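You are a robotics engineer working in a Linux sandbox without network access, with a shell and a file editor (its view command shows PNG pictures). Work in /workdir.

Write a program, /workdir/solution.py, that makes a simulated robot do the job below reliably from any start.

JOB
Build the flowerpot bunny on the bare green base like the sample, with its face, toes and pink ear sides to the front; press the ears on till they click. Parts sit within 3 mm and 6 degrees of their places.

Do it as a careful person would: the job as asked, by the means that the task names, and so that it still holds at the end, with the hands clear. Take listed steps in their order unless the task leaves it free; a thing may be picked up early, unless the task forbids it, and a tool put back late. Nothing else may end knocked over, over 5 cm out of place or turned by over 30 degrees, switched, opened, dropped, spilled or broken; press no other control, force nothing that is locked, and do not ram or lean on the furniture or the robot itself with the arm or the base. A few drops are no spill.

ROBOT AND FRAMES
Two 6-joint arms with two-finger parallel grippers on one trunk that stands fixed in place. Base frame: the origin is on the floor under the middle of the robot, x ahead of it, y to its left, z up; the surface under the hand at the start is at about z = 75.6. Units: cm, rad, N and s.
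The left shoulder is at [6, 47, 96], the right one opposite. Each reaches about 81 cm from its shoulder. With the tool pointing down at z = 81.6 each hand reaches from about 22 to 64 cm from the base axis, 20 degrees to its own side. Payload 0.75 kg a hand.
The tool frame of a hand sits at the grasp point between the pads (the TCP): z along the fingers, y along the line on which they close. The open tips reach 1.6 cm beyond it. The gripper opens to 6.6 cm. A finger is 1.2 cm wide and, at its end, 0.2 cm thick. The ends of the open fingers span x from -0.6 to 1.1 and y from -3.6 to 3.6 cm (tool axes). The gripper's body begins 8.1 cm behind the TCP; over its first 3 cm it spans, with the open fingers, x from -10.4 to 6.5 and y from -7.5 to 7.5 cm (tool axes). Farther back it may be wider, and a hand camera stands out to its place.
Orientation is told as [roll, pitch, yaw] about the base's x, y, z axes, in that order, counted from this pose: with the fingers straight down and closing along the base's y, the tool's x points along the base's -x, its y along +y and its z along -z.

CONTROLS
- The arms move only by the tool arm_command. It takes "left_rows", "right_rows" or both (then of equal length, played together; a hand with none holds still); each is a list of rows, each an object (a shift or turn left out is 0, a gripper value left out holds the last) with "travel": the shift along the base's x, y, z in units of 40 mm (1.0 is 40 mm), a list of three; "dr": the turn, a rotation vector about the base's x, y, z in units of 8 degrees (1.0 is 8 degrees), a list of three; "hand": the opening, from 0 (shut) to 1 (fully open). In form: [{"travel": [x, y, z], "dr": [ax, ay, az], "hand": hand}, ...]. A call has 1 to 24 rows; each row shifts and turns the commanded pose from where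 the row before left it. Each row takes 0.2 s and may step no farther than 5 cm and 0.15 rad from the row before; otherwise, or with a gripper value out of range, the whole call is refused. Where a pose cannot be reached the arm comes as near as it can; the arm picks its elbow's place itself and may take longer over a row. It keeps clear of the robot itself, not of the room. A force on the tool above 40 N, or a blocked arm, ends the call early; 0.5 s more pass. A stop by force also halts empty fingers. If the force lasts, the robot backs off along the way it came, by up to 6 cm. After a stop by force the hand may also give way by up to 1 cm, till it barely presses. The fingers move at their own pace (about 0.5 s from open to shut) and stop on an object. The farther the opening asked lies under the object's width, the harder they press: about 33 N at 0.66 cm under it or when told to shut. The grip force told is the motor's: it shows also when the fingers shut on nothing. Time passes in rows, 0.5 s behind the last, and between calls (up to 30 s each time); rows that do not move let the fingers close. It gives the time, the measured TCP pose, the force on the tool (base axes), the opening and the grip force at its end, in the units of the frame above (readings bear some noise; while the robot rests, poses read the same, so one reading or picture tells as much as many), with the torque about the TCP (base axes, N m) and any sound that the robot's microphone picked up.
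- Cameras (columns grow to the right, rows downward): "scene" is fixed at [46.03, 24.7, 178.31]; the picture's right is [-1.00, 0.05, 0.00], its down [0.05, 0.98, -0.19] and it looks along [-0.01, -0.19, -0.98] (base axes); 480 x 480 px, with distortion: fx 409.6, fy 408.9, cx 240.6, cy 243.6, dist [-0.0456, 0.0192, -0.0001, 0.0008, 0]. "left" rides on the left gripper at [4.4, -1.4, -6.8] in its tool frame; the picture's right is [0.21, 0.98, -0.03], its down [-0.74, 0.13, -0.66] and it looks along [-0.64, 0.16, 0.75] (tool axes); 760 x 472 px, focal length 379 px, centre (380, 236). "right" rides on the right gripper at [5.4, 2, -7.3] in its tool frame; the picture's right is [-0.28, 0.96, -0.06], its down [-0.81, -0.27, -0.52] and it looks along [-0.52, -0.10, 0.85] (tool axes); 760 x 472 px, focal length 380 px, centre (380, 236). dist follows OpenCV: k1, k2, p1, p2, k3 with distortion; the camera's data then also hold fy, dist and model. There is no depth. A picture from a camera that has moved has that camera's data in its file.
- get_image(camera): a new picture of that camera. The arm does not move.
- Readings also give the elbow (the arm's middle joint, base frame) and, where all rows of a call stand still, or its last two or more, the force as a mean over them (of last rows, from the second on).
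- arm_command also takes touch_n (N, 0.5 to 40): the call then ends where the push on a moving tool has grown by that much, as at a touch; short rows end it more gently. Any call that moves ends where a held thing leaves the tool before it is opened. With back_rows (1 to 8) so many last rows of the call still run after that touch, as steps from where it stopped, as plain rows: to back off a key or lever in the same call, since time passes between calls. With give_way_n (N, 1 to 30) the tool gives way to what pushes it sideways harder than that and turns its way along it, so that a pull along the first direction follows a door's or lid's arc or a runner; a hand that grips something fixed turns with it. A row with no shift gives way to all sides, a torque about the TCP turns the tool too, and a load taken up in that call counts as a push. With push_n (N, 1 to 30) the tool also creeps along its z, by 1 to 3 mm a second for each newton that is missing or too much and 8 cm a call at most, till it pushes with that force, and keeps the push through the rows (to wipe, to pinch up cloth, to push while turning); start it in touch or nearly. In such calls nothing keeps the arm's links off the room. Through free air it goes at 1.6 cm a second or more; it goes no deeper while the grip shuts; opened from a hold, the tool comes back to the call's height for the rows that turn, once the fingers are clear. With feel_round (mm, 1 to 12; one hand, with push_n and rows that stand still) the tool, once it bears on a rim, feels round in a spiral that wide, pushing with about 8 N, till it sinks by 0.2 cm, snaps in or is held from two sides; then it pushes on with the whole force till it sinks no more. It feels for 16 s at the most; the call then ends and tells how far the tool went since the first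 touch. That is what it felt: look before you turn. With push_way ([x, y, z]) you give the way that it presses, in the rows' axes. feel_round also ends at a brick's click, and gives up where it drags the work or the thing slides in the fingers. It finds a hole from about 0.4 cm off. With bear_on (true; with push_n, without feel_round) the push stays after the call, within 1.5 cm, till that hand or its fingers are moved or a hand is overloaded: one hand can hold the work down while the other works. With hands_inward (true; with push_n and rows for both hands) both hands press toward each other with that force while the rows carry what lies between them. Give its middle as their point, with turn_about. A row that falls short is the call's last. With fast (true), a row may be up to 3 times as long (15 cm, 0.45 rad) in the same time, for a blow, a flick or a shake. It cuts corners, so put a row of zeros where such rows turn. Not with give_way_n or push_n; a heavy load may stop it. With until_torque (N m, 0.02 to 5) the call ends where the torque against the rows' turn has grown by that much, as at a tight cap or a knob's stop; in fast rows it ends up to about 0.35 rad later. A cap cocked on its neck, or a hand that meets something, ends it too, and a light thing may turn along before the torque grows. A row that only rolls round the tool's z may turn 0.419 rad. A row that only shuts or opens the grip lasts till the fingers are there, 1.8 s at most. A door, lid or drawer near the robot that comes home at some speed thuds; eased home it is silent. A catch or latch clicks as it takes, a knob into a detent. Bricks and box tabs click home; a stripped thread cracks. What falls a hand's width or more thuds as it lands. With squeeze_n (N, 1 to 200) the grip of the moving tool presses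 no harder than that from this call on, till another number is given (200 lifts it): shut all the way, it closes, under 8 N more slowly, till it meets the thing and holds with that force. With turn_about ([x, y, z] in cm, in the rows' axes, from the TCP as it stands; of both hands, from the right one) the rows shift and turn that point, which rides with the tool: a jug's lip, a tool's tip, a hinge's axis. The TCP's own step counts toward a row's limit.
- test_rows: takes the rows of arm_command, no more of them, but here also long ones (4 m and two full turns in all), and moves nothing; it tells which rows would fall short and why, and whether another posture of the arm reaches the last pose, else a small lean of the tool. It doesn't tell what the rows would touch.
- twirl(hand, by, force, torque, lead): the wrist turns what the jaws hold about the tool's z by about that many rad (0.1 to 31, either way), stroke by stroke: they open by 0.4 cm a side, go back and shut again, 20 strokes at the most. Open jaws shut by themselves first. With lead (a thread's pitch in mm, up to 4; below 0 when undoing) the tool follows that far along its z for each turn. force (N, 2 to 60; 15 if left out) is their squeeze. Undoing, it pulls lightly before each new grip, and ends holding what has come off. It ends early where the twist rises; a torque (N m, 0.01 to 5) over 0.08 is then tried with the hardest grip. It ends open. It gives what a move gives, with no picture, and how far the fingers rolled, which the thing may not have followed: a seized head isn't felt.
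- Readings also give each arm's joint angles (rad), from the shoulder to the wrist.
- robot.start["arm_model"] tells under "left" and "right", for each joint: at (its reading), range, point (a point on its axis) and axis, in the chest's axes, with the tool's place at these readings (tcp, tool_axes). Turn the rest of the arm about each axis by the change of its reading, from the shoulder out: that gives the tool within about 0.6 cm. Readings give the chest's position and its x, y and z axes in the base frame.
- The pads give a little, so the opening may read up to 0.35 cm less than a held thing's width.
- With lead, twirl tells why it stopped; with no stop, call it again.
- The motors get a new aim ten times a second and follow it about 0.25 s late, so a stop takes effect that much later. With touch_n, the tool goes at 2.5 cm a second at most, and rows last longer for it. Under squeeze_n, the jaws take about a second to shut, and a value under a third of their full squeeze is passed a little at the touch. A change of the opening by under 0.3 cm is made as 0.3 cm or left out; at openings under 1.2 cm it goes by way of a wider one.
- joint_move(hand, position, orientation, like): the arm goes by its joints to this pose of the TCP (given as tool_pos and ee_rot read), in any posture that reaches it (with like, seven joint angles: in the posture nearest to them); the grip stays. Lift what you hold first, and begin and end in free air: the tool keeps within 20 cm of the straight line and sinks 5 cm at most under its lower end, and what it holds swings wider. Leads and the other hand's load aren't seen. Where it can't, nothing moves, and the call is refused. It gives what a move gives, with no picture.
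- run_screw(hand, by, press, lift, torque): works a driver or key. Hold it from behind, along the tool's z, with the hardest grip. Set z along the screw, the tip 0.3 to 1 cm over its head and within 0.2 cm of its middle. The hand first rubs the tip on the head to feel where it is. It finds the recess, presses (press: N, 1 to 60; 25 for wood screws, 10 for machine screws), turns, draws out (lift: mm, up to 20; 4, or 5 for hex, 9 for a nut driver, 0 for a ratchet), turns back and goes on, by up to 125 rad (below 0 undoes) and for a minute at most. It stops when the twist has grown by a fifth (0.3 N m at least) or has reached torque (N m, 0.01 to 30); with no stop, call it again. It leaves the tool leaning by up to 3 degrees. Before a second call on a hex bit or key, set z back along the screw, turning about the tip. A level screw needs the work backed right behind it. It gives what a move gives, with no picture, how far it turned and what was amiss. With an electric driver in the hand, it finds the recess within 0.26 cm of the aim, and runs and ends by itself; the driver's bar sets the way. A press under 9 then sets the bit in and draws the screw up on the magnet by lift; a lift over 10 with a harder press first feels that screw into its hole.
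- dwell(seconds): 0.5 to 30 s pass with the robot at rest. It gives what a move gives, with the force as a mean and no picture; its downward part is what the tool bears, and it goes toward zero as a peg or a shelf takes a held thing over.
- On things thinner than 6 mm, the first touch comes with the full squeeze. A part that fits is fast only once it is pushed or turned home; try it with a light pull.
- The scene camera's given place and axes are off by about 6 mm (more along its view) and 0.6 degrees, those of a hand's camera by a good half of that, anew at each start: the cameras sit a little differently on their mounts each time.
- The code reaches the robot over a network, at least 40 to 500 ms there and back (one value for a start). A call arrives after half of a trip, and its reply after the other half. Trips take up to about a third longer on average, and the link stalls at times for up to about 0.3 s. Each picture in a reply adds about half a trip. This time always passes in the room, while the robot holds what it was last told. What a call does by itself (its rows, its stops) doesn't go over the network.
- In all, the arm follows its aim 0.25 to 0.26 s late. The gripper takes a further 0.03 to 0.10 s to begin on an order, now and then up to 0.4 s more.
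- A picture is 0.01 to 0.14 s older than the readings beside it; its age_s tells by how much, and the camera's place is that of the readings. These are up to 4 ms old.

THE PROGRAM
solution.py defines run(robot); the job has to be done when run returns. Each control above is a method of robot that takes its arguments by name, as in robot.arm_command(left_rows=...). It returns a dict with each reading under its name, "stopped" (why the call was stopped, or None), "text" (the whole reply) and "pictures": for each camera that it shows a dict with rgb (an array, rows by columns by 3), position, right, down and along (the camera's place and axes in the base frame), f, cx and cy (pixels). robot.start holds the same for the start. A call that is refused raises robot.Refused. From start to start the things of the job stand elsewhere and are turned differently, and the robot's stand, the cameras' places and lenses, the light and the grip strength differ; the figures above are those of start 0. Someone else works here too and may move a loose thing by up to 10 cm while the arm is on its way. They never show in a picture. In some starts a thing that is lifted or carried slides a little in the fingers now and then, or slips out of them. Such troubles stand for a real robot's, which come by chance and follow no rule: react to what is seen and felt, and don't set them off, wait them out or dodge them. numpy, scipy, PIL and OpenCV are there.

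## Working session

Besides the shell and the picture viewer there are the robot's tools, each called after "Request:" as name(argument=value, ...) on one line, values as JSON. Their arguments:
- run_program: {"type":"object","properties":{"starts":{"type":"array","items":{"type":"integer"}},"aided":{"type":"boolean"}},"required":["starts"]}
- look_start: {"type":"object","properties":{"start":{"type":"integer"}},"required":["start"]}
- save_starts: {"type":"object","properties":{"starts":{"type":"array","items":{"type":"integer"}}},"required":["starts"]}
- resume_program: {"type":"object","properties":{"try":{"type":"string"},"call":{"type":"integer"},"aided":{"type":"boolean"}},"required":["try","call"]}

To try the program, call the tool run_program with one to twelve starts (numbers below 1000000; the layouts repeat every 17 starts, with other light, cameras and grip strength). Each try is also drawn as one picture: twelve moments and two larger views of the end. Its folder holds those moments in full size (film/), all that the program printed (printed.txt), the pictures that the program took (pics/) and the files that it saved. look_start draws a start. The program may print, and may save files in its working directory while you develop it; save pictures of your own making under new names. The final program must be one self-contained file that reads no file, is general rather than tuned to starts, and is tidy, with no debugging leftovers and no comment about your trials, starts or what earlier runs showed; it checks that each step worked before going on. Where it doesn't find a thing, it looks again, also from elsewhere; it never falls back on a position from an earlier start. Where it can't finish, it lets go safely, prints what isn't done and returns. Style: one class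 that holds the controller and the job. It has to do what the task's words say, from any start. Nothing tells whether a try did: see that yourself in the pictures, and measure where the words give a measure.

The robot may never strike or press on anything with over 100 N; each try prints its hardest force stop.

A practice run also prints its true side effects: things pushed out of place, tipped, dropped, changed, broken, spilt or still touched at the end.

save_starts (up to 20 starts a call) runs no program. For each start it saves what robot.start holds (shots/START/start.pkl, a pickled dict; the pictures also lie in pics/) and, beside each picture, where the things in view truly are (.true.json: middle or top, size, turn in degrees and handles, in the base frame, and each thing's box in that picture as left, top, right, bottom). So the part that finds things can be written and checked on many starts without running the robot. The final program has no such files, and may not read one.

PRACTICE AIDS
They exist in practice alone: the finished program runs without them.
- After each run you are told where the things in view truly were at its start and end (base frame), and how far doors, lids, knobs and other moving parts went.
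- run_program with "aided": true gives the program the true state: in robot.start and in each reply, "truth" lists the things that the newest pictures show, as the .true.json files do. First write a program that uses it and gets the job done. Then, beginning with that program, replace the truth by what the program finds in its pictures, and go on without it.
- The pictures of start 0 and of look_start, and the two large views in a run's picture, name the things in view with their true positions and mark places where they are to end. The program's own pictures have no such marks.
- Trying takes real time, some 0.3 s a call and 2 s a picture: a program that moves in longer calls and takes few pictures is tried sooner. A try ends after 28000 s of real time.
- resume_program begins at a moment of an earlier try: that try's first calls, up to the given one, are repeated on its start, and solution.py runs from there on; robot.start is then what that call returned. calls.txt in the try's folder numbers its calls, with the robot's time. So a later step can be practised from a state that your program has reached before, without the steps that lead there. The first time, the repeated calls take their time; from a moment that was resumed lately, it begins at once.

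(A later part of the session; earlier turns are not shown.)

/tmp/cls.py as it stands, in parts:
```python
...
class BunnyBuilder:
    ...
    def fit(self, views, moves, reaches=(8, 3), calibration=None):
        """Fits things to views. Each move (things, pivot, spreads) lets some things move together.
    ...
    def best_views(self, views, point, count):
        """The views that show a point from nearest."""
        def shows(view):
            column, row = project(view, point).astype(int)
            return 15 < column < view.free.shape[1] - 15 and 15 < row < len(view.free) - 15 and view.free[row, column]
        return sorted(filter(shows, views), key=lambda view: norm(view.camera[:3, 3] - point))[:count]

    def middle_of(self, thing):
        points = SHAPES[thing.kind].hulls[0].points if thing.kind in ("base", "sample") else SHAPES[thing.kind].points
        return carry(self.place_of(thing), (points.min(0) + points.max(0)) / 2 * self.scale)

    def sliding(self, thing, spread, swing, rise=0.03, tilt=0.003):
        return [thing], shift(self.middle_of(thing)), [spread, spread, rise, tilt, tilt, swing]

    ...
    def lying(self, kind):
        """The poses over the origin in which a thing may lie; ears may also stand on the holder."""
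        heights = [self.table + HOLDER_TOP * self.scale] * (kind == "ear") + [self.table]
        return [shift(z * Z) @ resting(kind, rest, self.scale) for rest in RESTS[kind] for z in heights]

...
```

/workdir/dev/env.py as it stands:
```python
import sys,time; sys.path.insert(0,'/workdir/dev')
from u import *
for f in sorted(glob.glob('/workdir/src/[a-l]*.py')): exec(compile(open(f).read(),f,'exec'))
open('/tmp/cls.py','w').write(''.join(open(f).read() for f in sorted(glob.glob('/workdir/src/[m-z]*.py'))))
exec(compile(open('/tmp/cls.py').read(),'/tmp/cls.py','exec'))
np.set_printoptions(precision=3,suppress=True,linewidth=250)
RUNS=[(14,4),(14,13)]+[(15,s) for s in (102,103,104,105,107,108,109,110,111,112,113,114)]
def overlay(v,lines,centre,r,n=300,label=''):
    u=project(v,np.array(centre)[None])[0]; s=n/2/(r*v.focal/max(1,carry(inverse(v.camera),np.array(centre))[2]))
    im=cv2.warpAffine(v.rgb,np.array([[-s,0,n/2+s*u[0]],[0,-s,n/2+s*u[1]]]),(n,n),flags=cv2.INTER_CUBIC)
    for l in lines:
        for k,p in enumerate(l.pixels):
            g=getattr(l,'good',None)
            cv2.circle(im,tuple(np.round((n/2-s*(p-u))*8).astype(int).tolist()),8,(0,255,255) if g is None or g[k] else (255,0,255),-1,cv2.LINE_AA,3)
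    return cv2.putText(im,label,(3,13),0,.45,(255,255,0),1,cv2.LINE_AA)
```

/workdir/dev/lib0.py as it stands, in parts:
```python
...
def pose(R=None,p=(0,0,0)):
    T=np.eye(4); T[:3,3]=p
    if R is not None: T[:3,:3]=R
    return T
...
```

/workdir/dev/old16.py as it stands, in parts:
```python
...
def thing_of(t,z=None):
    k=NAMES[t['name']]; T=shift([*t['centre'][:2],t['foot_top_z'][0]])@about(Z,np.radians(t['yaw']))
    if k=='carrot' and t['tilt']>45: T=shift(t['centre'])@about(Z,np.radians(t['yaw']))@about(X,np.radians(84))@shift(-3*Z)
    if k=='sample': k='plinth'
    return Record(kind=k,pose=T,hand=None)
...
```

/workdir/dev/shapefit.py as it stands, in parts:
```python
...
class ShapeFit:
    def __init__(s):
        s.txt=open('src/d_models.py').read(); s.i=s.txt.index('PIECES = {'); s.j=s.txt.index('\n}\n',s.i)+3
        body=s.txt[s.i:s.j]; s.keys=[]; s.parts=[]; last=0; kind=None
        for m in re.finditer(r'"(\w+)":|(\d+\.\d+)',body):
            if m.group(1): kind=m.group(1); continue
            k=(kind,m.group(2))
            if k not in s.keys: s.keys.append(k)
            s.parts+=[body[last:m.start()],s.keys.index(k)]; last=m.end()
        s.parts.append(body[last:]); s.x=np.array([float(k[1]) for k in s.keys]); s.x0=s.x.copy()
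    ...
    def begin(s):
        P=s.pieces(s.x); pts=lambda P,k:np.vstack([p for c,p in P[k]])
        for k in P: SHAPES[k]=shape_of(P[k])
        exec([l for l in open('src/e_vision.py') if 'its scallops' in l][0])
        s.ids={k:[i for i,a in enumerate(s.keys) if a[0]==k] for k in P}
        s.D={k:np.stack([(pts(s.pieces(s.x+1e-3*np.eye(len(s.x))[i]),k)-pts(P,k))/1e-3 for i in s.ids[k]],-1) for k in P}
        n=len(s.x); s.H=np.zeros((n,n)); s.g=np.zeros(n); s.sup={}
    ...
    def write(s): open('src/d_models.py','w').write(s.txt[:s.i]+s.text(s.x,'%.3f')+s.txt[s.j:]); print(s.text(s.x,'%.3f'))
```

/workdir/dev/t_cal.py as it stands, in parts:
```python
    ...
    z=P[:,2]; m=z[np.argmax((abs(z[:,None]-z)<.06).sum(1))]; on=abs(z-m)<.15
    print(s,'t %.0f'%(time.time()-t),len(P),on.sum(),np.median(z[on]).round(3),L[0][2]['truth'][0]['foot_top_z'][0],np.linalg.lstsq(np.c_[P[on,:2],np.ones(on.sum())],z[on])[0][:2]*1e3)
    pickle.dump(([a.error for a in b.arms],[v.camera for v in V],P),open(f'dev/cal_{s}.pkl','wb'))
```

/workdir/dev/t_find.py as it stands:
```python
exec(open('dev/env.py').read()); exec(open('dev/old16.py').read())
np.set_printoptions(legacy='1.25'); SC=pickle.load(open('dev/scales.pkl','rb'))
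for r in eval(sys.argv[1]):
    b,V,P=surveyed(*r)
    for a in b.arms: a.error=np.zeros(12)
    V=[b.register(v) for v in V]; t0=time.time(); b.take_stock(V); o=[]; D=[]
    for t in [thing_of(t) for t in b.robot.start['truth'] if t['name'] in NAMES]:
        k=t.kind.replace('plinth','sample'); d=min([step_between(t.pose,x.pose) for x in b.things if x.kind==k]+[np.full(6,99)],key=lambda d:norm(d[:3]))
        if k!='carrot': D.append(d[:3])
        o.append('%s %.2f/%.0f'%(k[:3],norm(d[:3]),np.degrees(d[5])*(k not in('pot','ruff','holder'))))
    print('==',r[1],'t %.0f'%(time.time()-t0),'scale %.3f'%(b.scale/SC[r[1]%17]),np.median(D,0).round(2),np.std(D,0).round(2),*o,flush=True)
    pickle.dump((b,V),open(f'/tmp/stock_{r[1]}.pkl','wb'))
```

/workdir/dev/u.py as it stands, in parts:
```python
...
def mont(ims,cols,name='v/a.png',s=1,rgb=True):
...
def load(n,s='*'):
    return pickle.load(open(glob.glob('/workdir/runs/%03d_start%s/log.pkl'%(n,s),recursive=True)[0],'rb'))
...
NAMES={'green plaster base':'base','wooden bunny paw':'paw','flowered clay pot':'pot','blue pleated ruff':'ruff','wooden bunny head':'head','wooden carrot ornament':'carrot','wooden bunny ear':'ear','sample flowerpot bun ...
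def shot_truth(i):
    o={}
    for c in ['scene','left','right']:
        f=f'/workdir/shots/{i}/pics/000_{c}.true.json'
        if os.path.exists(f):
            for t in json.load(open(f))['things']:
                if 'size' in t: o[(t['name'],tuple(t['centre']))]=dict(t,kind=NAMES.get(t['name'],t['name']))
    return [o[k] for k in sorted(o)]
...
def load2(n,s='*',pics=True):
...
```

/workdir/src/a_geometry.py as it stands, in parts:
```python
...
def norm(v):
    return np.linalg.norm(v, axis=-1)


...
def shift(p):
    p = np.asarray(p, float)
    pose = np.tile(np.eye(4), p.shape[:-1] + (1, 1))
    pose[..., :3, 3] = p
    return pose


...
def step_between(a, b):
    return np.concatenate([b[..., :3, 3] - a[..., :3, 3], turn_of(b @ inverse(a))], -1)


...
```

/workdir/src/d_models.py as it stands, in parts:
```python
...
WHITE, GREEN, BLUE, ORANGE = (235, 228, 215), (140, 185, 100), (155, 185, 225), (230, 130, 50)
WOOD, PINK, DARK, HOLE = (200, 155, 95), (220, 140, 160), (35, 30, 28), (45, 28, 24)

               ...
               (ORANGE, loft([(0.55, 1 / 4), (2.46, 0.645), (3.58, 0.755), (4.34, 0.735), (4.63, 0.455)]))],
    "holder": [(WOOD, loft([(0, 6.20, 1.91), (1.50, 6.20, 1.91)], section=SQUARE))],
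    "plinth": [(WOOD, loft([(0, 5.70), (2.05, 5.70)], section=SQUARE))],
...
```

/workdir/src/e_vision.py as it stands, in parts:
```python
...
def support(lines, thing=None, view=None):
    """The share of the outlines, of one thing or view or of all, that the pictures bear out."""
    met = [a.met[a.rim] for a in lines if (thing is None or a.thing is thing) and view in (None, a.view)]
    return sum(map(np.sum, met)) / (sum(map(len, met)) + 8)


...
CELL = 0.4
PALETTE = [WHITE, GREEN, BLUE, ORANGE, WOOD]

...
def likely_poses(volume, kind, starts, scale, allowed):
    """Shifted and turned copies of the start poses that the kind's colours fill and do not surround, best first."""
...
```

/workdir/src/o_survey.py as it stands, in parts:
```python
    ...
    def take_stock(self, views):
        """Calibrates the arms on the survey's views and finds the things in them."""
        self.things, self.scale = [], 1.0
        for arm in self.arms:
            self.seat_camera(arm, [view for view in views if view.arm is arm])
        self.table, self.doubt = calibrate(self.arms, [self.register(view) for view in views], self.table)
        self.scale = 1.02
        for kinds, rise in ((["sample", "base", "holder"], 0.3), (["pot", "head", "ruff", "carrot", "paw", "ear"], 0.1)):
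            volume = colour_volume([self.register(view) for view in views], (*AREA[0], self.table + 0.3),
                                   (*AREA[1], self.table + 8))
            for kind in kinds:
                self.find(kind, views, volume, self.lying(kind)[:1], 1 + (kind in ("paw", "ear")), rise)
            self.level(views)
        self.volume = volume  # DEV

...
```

View /workdir/start0/pics/000_scene.png

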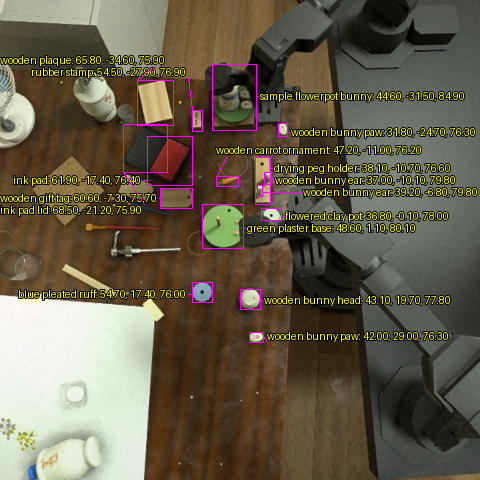

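```bash
cd /workdir && cat > dev/t1.py <<'E'
exec(open('dev/env.py').read()); exec(open('dev/old16.py').read())
ims=[]
for s in (4,13):
    b,V=pickle.load(open(f'/tmp/stock_{s}.pkl','rb'))
    T=[thing_of(t) for t in b.robot.start['truth'] if t['name'] in NAMES]
    off=[t for t in b.things if t.kind=='base'][0].pose[:3,3]-[t for t in T if t.kind=='base'][0].pose[:3,3]
    for t in T:
        if t.kind in('plinth','holder'):
            t.kind=t.kind.replace('plinth','sample'); t.pose=shift(off)@t.pose
            vs=b.best_views(V,b.middle_of(t),8)
            lp=likely_poses(b.volume,t.kind,b.lying(t.kind)[:1],b.scale,lambda p:np.ones(len(p),bool))
            print(s,t.kind,t.pose[:3,3],[ (p[:2,3].round(1)) for p in lp])
            L=b.fit(vs,[b.sliding(t,.3,.2,.3)],(10,4)); print(support(L))
            for i,v in enumerate(vs[:4]):
                ls=[l for l in L if l.view==i]
                for l in ls: l.good=l.met>.3
                ims.append(overlay(v,ls,b.middle_of(t)+(4*Z if t.kind=='sample' else 0),11 if t.kind=='sample' else 8,300))
mont(ims,4)
E
ls /tmp/stock_*; OMP_NUM_THREADS=1 python3 dev/t1.py
```

```text
/tmp/stock_13.pkl
/tmp/stock_4.pkl
4 sample [ 49.045 -41.563  75.485] [array([51.2, -8.4]), array([51.2, -8.8]), array([52. , -9.2]), array([51.2, -8.8]), array([50.8, -9.2]), array([52. , -8.8]), array([52. , -9.2]), array([51.2, -8.8]), array([51.2, -9.6]), array([50.8, -8.4])]
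0.5018799391301222
4 holder [ 48.145 -25.163  75.485] [array([71.2, 14.4]), array([69.2, 11.2]), array([70. , 13.2]), array([71.2, 16. ]), array([ 58.4, -48.4]), array([ 60.4, -46.4]), array([69.6, 12.8]), array([70.8, 14. ]), array([ 44.4, -37.2]), array([71.2, 17.2])]
0.4356816284416584
13 holder [49.62  -8.495 76.927] [array([ 56. , -20.8]), array([ 56. , -19.2]), array([69.6, 47.6]), array([70. , 42.4]), array([69.2, 49.2]), array([69.6, 46. ]), array([69.2, 51.2]), array([70. , 40.4]), array([70., 44.]), array([70. , 38.8])]
0.6926057067276146
13 sample [ 62.92  -23.495  76.927] [array([53.6,  4.8]), array([54. ,  5.6]), array([53.6,  5.2]), array([53.6,  4.8]), array([53.6,  4.8]), array([54. ,  4.4]), array([53.6,  4.4]), array([54. ,  4.4]), array([53.6,  4.4]), array([53.6,  4.8])]
0.5757760068183303
```

View /workdir/v/a.png

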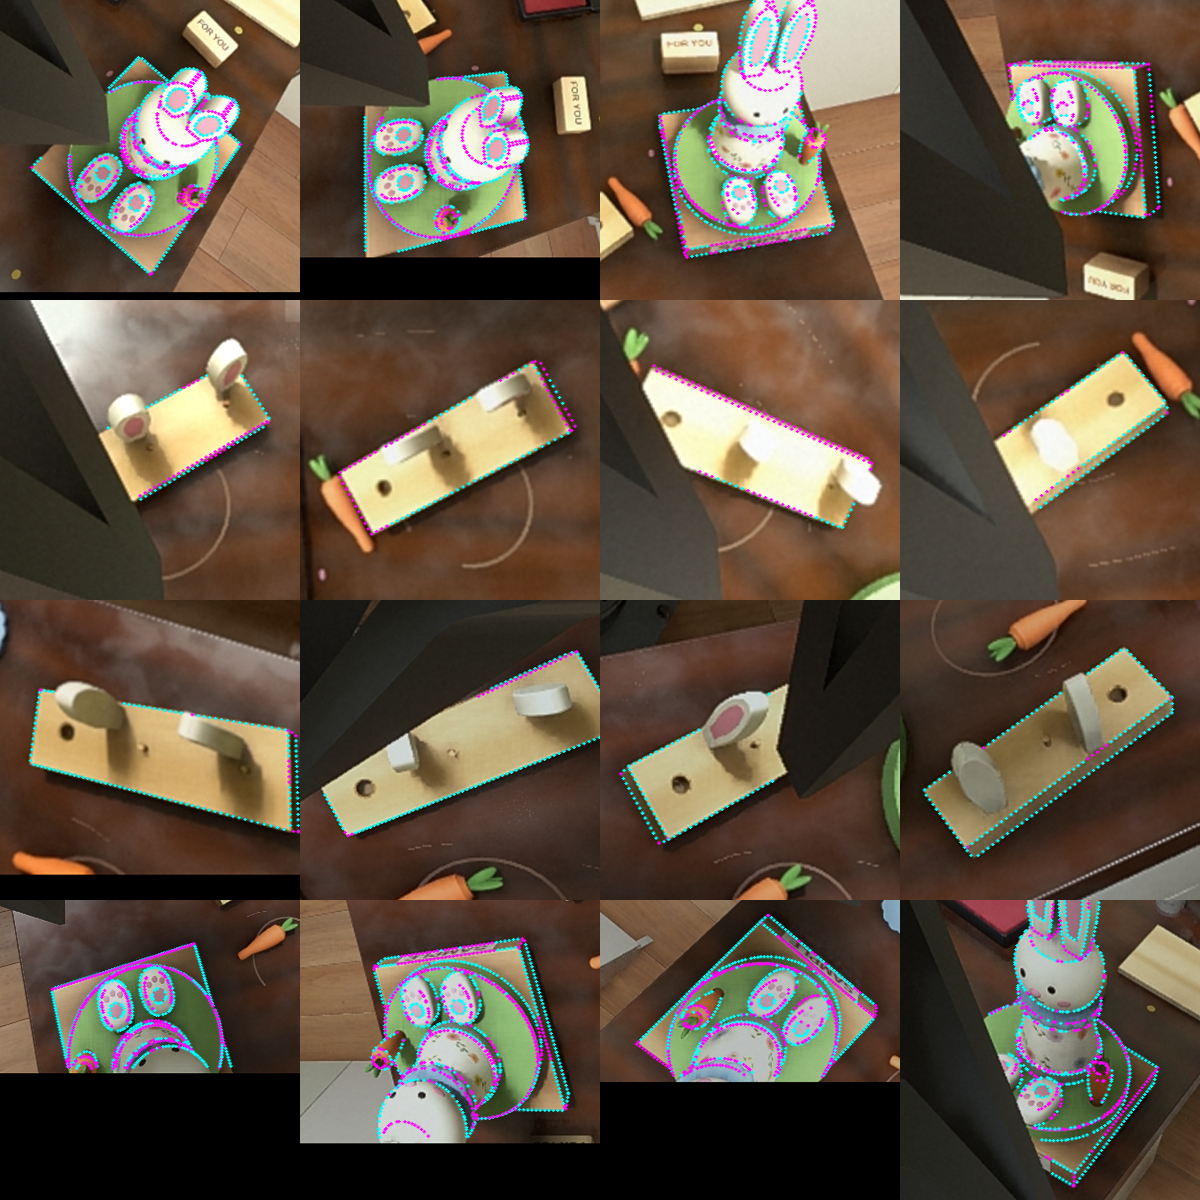

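```bash
cd /workdir && python3 - <<'E'
import re
def sub(f,a,b):
    s=open(f).read(); assert a in s,(f,a); open(f,'w').write(s.replace(a,b))
sub('src/d_models.py','WOOD, PINK, DARK, HOLE = (200, 155, 95),','WOOD, PINE, PINK, DARK, HOLE = (200, 155, 95), (230, 200, 135),')
sub('src/d_models.py','"holder": [(WOOD,','"holder": [(PINE,')
sub('src/e_vision.py','ORANGE, WOOD]','ORANGE, PINE]')
sub('src/o_survey.py','["sample", "base", "holder"]','["base", "sample", "holder"]')
E
cat > dev/sub.py <<'E'
def sub(f,a,b):
    f='/workdir/src/'+f if '/' not in f else f
    s=open(f).read(); assert s.count(a)==1,(f,a,s.count(a)); open(f,'w').write(s.replace(a,b))
E
(OMP_NUM_THREADS=1 python3 dev/t_find.py "RUNS[0::2]" > /tmp/o1 2>&1 &  OMP_NUM_THREADS=1 python3 dev/t_find.py "RUNS[1::2]" > /tmp/o2 2>&1; wait); grep -h '==\|Error' /tmp/o1 /tmp/o2; grep -h 'find carrot\|find holder' /tmp/o1 /tmp/o2
```

```text
== 4 t 46 scale 1.004 [ 0.56 -0.33 -0.1 ] [29.53 29.8  29.74] bas 0.68/-1 paw 0.67/-1 paw 0.62/-1 pot 0.75/-0 ruf 0.87/0 hea 0.78/-0 car 6.29/160 ear 0.57/-0 ear 0.60/-2 sam 171.47/5672 hol 0.63/0
== 102 t 46 scale 1.008 [-0.47 -0.69 -0.07] [29.83 29.92 29.72] bas 0.95/-1 paw 0.74/-1 paw 1.05/-2 pot 0.82/0 ruf 0.91/-0 hea 0.72/-1 car 1.00/-2 ear 0.95/-2 ear 0.93/0 hol 0.89/0 sam 171.47/5672
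== 104 t 50 scale 1.001 [-0.41 -0.12  0.08] [29.83 29.74 29.68] bas 0.50/-0 paw 0.43/0 paw 0.45/-1 pot 0.44/-0 ruf 0.44/-0 hea 0.46/-0 car 0.48/1 ear 0.41/-0 ear 0.45/-1 sam 171.47/5672 hol 0.48/-0
== 107 t 51 scale 1.004 [-0.72  0.22  0.02] [30.15 31.27 29.69] bas 0.80/-0 paw 0.70/-0 paw 0.75/-0 pot 0.77/0 ruf 0.79/-0 hea 0.83/0 car 0.78/2 ear 6.81/84 ear 0.77/2 hol 35.12/0 sam 171.47/5672
== 109 t 52 scale 1.002 [-0.08 -0.46  0.27] [29.7  29.96 29.62] bas 0.60/-0 paw 0.54/-1 paw 0.50/-1 pot 0.54/-0 ruf 0.55/-0 hea 0.58/-0 car 0.64/1 ear 3.91/131 ear 0.58/-1 hol 0.52/-0 sam 171.47/5672
== 111 t 42 scale 1.007 [ 0.2   0.48 -0.34] [29.65 29.56 29.8 ] bas 0.67/1 paw 0.63/1 paw 0.48/0 pot 0.74/0 ruf 0.72/0 hea 0.49/1 car 171.47/5672 ear 0.69/-0 ear 0.73/0 hol 0.70/0 sam 171.47/5672
== 113 t 42 scale 1.006 [ 0.11 -0.34 -0.26] [29.68 29.8  29.78] bas 0.42/-1 paw 0.39/-0 paw 0.51/-0 pot 0.52/-0 ruf 0.57/0 hea 0.38/0 car 0.34/-2 ear 0.44/-1 ear 0.45/-1 hol 0.44/-0 sam 171.47/5672
== 13 t 45 scale 1.005 [-0.04 -0.3   0.03] [29.72 29.79 29.69] bas 0.35/0 paw 0.28/-0 paw 0.12/1 pot 0.22/0 ruf 0.41/0 hea 0.26/0 car 0.65/-0 ear 0.36/-0 ear 0.41/-0 hol 0.41/-0 sam 171.47/5672
== 103 t 52 scale 1.005 [ 0.21  0.45 -0.13] [29.64 29.56 29.75] bas 0.51/0 paw 0.48/1 paw 0.53/-0 pot 0.65/0 ruf 0.68/-0 hea 0.40/1 car 0.55/-1 ear 0.51/-1 ear 0.55/-2 hol 0.50/0 sam 171.47/5672
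== 105 t 45 scale 0.999 [-0.6  -0.16  0.46] [29.88 29.6  29.57] bas 0.78/-1 paw 0.85/-0 paw 0.79/-1 pot 0.73/-0 ruf 0.71/-0 hea 0.85/-0 car 0.84/1 ear 0.77/1 ear 8.24/110 hol 0.77/0 sam 171.47/5672
== 108 t 46 scale 1.000 [-0.03 -0.06  0.6 ] [44.33 44.43 45.1 ] bas 0.62/0 paw 0.65/-1 paw 0.64/0 pot 0.61/0 ruf 0.53/-0 hea 0.65/-1 car 0.73/-2 ear 171.47/5672 ear 171.47/5672 hol 53.03/0 sam 171.47/5672
== 110 t 46 scale 1.007 [-0.25 -0.28 -0.11] [29.77 29.78 29.74] bas 0.37/-0 paw 0.24/0 paw 0.42/-1 pot 0.31/0 ruf 0.43/-0 hea 0.38/0 car 0.28/-2 ear 0.46/0 ear 0.47/2 hol 0.39/-0 sam 171.47/5672
== 112 t 43 scale 1.006 [ 0.04 -0.06 -0.4 ] [45.36 45.44 45.56] bas 0.48/-1 paw 0.40/-0 paw 0.41/1 pot 0.44/0 ruf 0.49/-0 hea 0.44/-1 car 0.37/-2 ear 171.47/5672 ear 171.47/5672 hol 0.50/0 sam 171.47/5672
== 114 t 47 scale 1.006 [ 0.13 -0.17 -0.19] [29.67 29.75 29.76] bas 0.28/1 paw 0.25/-0 paw 0.29/0 pot 0.23/0 ruf 0.35/-0 hea 0.30/0 car 0.22/-1 ear 0.24/-1 ear 0.29/-0 hol 0.31/-0 sam 171.47/5672
find holder [0.6] others [0.16, 0.15, 0.2, 0.24]
find carrot [0.62] others []
find holder [0.58] others [0.24, 0.2, 0.36, 0.21, 0.18]
find carrot [0.71] others [0.18, 0.17]
find holder [0.62] others [0.33, 0.26, 0.35, 0.28, 0.22, 0.39, 0.35]
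find carrot [0.77] others [0.17]
find holder [0.33] others [0.19]
find carrot [0.5] others []
find holder [0.66] others [0.21]
find carrot [0.65] others []
find holder [0.49] others []
find carrot [] others [0.19, 0.22, 0.22]
find holder [0.49] others [0.3, 0.31]
find carrot [0.59] others []
find holder [0.71] others [0.23]
find carrot [0.7] others []
find holder [0.66] others [0.36]
find carrot [0.75] others []
find holder [0.71] others [0.35, 0.35, 0.35, 0.31]
find carrot [0.75] others []
find holder [0.35] others [0.31, 0.32, 0.33, 0.34, 0.33]
find carrot [0.63] others [0.17, 0.23]
find holder [0.69] others [0.21, 0.19]
find carrot [0.47] others [0.22]
find holder [0.69] others [0.38, 0.39, 0.35]
find carrot [0.77] others [0.33, 0.24, 0.28]
find holder [0.69] others [0.2]
find carrot [0.78] others []
```

```bash
cd /workdir && grep -h 'find sample\|find ear' /tmp/o1 /tmp/o2; cat > dev/t1.py <<'E'
exec(open('dev/env.py').read()); exec(open('dev/old16.py').read())
ims=[]
for s,kinds in eval(sys.argv[1]):
    b,V=pickle.load(open(f'/tmp/stock_{s}.pkl','rb'))
    T=[thing_of(t) for t in b.robot.start['truth'] if t['name'] in NAMES]
    off=[t for t in b.things if t.kind=='base'][0].pose[:3,3]-[t for t in T if t.kind=='base'][0].pose[:3,3]
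    b.things=[t for t in b.things if t.kind not in kinds]
    for t in T:
        t.kind=t.kind.replace('plinth','sample')
        if t.kind in kinds:
            t.pose=shift(off)@t.pose
            vs=b.best_views(V,b.middle_of(t),8)
            lp=likely_poses(b.volume,t.kind,b.lying(t.kind)[:1],b.scale,lambda p:norm(p-b.middle_of(t))<8)
            print(s,t.kind,t.pose[:3,3],[ (step_between(p,t.pose)[[0,1,5]].round(1).tolist()) for p in lp[:4]])
            L=b.fit(vs,[b.sliding(t,.3,.2,.3)],(10,4)); print(support(L))
            for i,v in enumerate(vs[:6]):
                ls=[l for l in L if l.view==i]
                for l in ls: l.good=l.met>.3
                ims.append(overlay(v,ls,b.middle_of(t),8 if t.kind=='holder' else 5,200))
mont(ims,6)
E
OMP_NUM_THREADS=1 python3 dev/t1.py "[(4,['carrot']),(111,['carrot']),(107,['holder']),(108,['holder']),(112,['holder']),(105,['holder']),(109,['holder'])]"
```

```text
find sample [] others []
find ear [0.43, 0.37] others [0.17, 0.16]
find sample [] others []
find ear [0.63, 0.37] others [0.16]
find sample [] others []
find ear [0.62, 0.49] others [0.2, 0.2]
find sample [] others []
find ear [0.43] others [0.21]
find sample [] others []
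find ear [0.53] others [0.15]
find sample [] others []
find ear [0.59, 0.52] others []
find sample [] others []
find ear [0.48, 0.52] others [0.16]
find sample [] others [0.19, 0.16]
find ear [0.54, 0.52] others []
find sample [] others []
find ear [0.53, 0.48] others []
find sample [] others []
find ear [0.42] others []
find sample [] others []
find ear [] others [0.19]
find sample [] others []
find ear [0.52, 0.42] others [0.16]
find sample [] others []
find ear [] others [0.17]
find sample [] others []
find ear [0.59, 0.59] others []
4 carrot [ 47.348 -34.207  75.882] [[-5.6, -2.7, -3.0], [-0.5, -0.5, 0.2], [-7.2, -3.1, -3.0], [1.1, -0.1, 0.2]]
0.20439837898622626
111 carrot [ 34.146 -13.773  76.046] [[-4.3, -3.9, -1.0], [-3.9, -5.5, -1.0], [-4.3, -8.8, 2.1], [-3.9, -7.1, -1.0]]
0.5302775297147937
107 holder [ 43.048 -19.619  75.224] [[0.2, 0.4, 0.1], [0.2, -2.0, 0.1], [-0.2, -2.8, -3.1], [0.2, 3.2, 0.1]]
0.605214481078203
108 holder [ 34.272 -24.302  75.699] [[0.3, -7.5, 2.3], [-4.1, -5.1, -2.0], [-7.3, -1.5, 2.7], [1.5, -3.9, -1.6]]
0.4675204684307362
112 holder [ 34.196 -15.574  75.801] [[0.2, 0.0, 0.1], [-0.2, 0.0, -3.1], [0.2, 3.2, 0.1], [0.2, 1.6, 0.1]]
0.6972500559927473
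105 holder [ 34.505 -14.482  77.064] [[-0.3, 0.3, -2.9], [-0.3, 0.3, 0.3], [-0.3, 0.3, 3.0], [0.1, 1.1, -0.1]]
0.7255168679897523
109 holder [ 45.771 -31.019  75.469] [[0.2, -0.2, -0.0], [0.2, 0.2, 3.1], [0.2, 0.6, -2.8], [-0.2, 1.4, -0.0]]
0.7123488363316103
```

View /workdir/v/a.png

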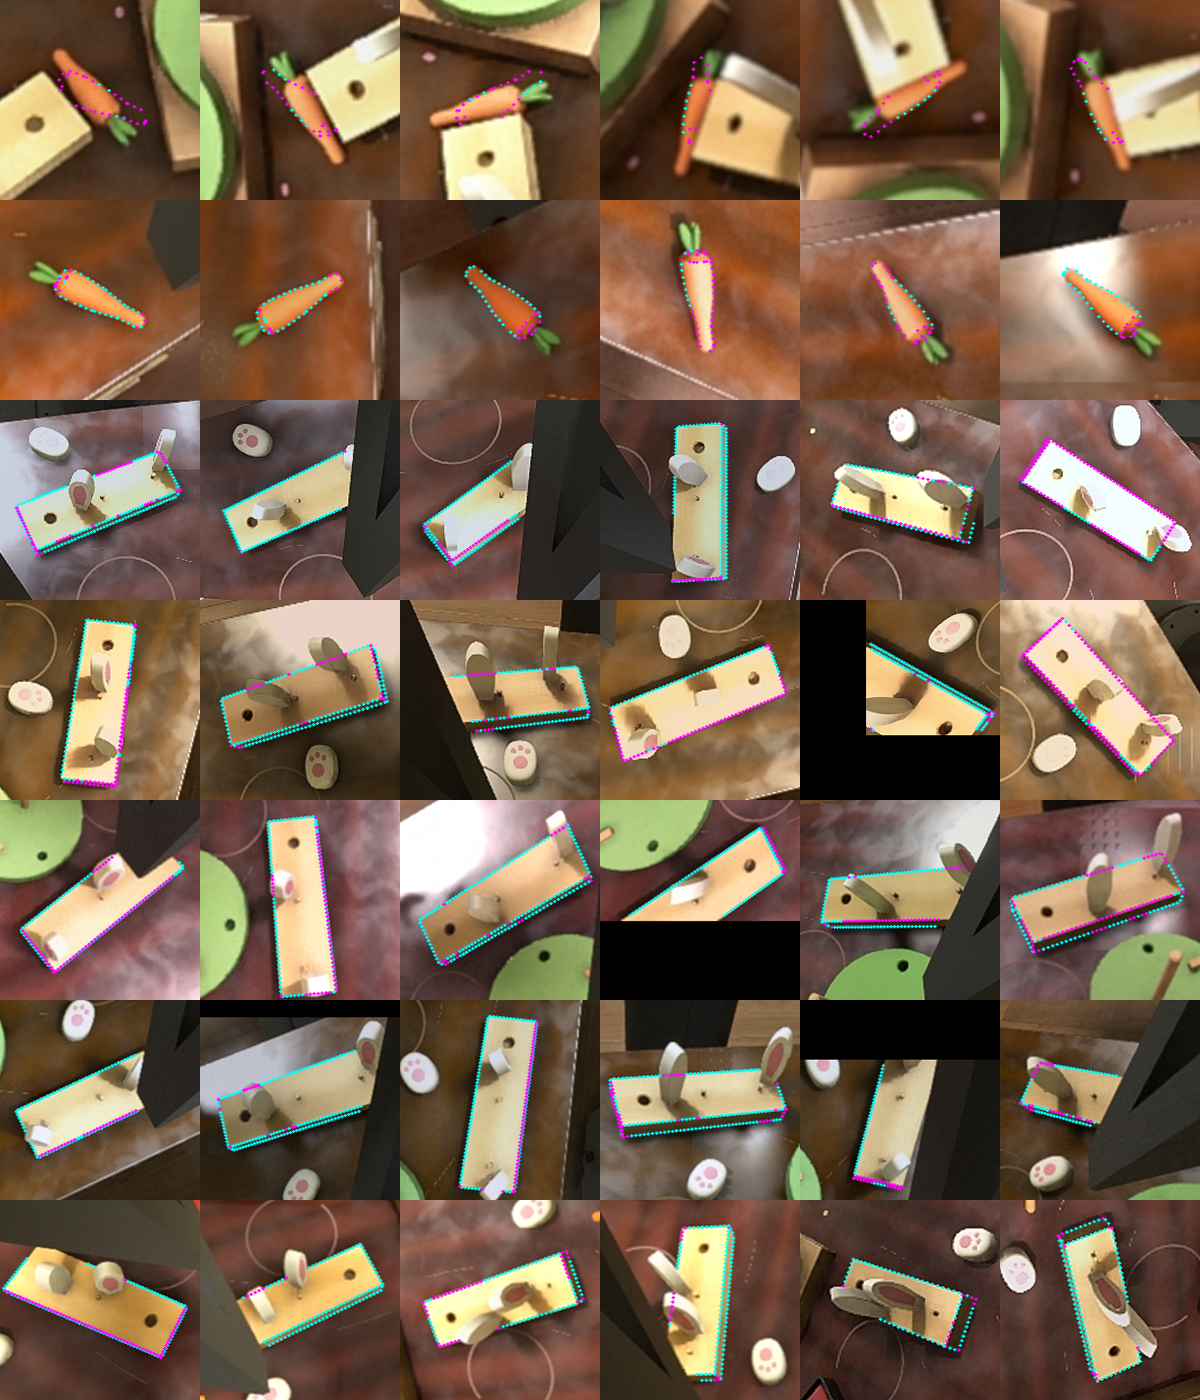

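```bash
cd /workdir && cat > /tmp/d.py <<'E'
exec(open('dev/env.py').read())
import collections
seen={s%17:load2(n,s,False)[0][2]['truth'] for n,s in RUNS}
for i in range(17):
    T={ (t['name'],round(t['centre'][0]),round(t['centre'][1])):t for t in shot_truth(i)+shot_truth(i+17)+[dict(t,kind=NAMES.get(t['name'],t['name'])) for t in seen.get(i,[]) if 'size' in t]}.values()
    P=[t for t in T if t['kind'] in ('base','paw','pot','ruff','head','ear','carrot')]
    o=[]
    for t in T:
        if t['name'] not in NAMES and t['size'][2]>1.0:
            p=min(P,key=lambda p:norm(np.subtract(p['centre'],t['centre'])[:2]))
            d=np.subtract(t['centre'],p['centre'])[:2]
            o.append('%s(%.0f,%.0f,h%.1f) %s%+.0f%+.0f'%(t['name'].split()[-1],*t['centre'][:2],t['foot_top_z'][1]-t['foot_top_z'][0],p['kind'],*d))
    bs=[p for p in P if p['kind']=='base'][0]
    print(i,'base %.0f %.0f y%d'%(*bs['centre'][:2],bs['yaw']),' | '.join(o))
E
python3 /tmp/d.py
```

```text
0 base 49 1 y-101 pad(62,-17,h1.6) carrot+15-6 | stamp(54,-28,h2.7) carrot+7-17
1 base 54 2 y-99 pad(68,-18,h1.7) carrot+9-6 | stamp(64,-29,h4.7) carrot+5-17
2 base 47 2 y-108 pad(54,-13,h1.7) carrot+7-3 | stamp(53,-28,h2.7) carrot+6-18
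3 base 46 -5 y-79 pad(60,-22,h1.6) carrot+11-5 | stamp(56,-33,h2.4) carrot+6-16
4 base 52 -9 y-125 pad(64,-27,h1.8) carrot+15+5 | stamp(60,-42,h2.7) carrot+11-10
5 base 54 -5 y-100 pad(66,-23,h1.7) paw+8-3 | stamp(63,-34,h2.7) paw+6-13
6 base 45 -12 y11 pad(56,-32,h1.7) carrot+8-6 | stamp(52,-43,h2.7) carrot+5-17
7 base 54 -13 y-103 pad(60,-33,h1.7) ear+13-2 | stamp(60,-47,h2.7) ear+12-16
8 base 46 5 y-87 pump(65,13,h4.3) base+18+8 | stamp(60,-23,h2.7) paw+15-15
9 base 48 -4 y-89 pad(65,-18,h1.6) ear+18-2 | stamp(63,-31,h2.4) ear+17-12
10 base 44 -14 y-174 pad(55,-24,h1.6) base+11-10 | stamp(53,-34,h2.7) base+9-20 | pump(60,1,h4.3) head+20+1
11 base 50 2 y-87 pad(70,-12,h1.6) carrot+13+5 | stamp(64,-24,h2.7) carrot+6-8
12 base 51 12 y89 pad(70,-4,h1.6) paw+13+1 | stamp(68,-16,h2.7) paw+11-10
13 base 55 5 y-62 stamp(73,-18,h2.4) carrot+16-8
14 base 47 -2 y-90 pad(58,-24,h1.5) ear+12-7 | stamp(54,-35,h2.7) ear+10-13
15 base 46 3 y-72 pad(68,-7,h1.6) carrot+11+6 | stamp(65,-18,h2.7) carrot+8-4 | pump(66,18,h4.3) pot+12-6
16 base 46 12 y-86 pad(61,-7,h1.7) carrot+15-8 | stamp(52,-14,h4.7) ruff+8-5 | pump(65,17,h4.3) base+19+5
```

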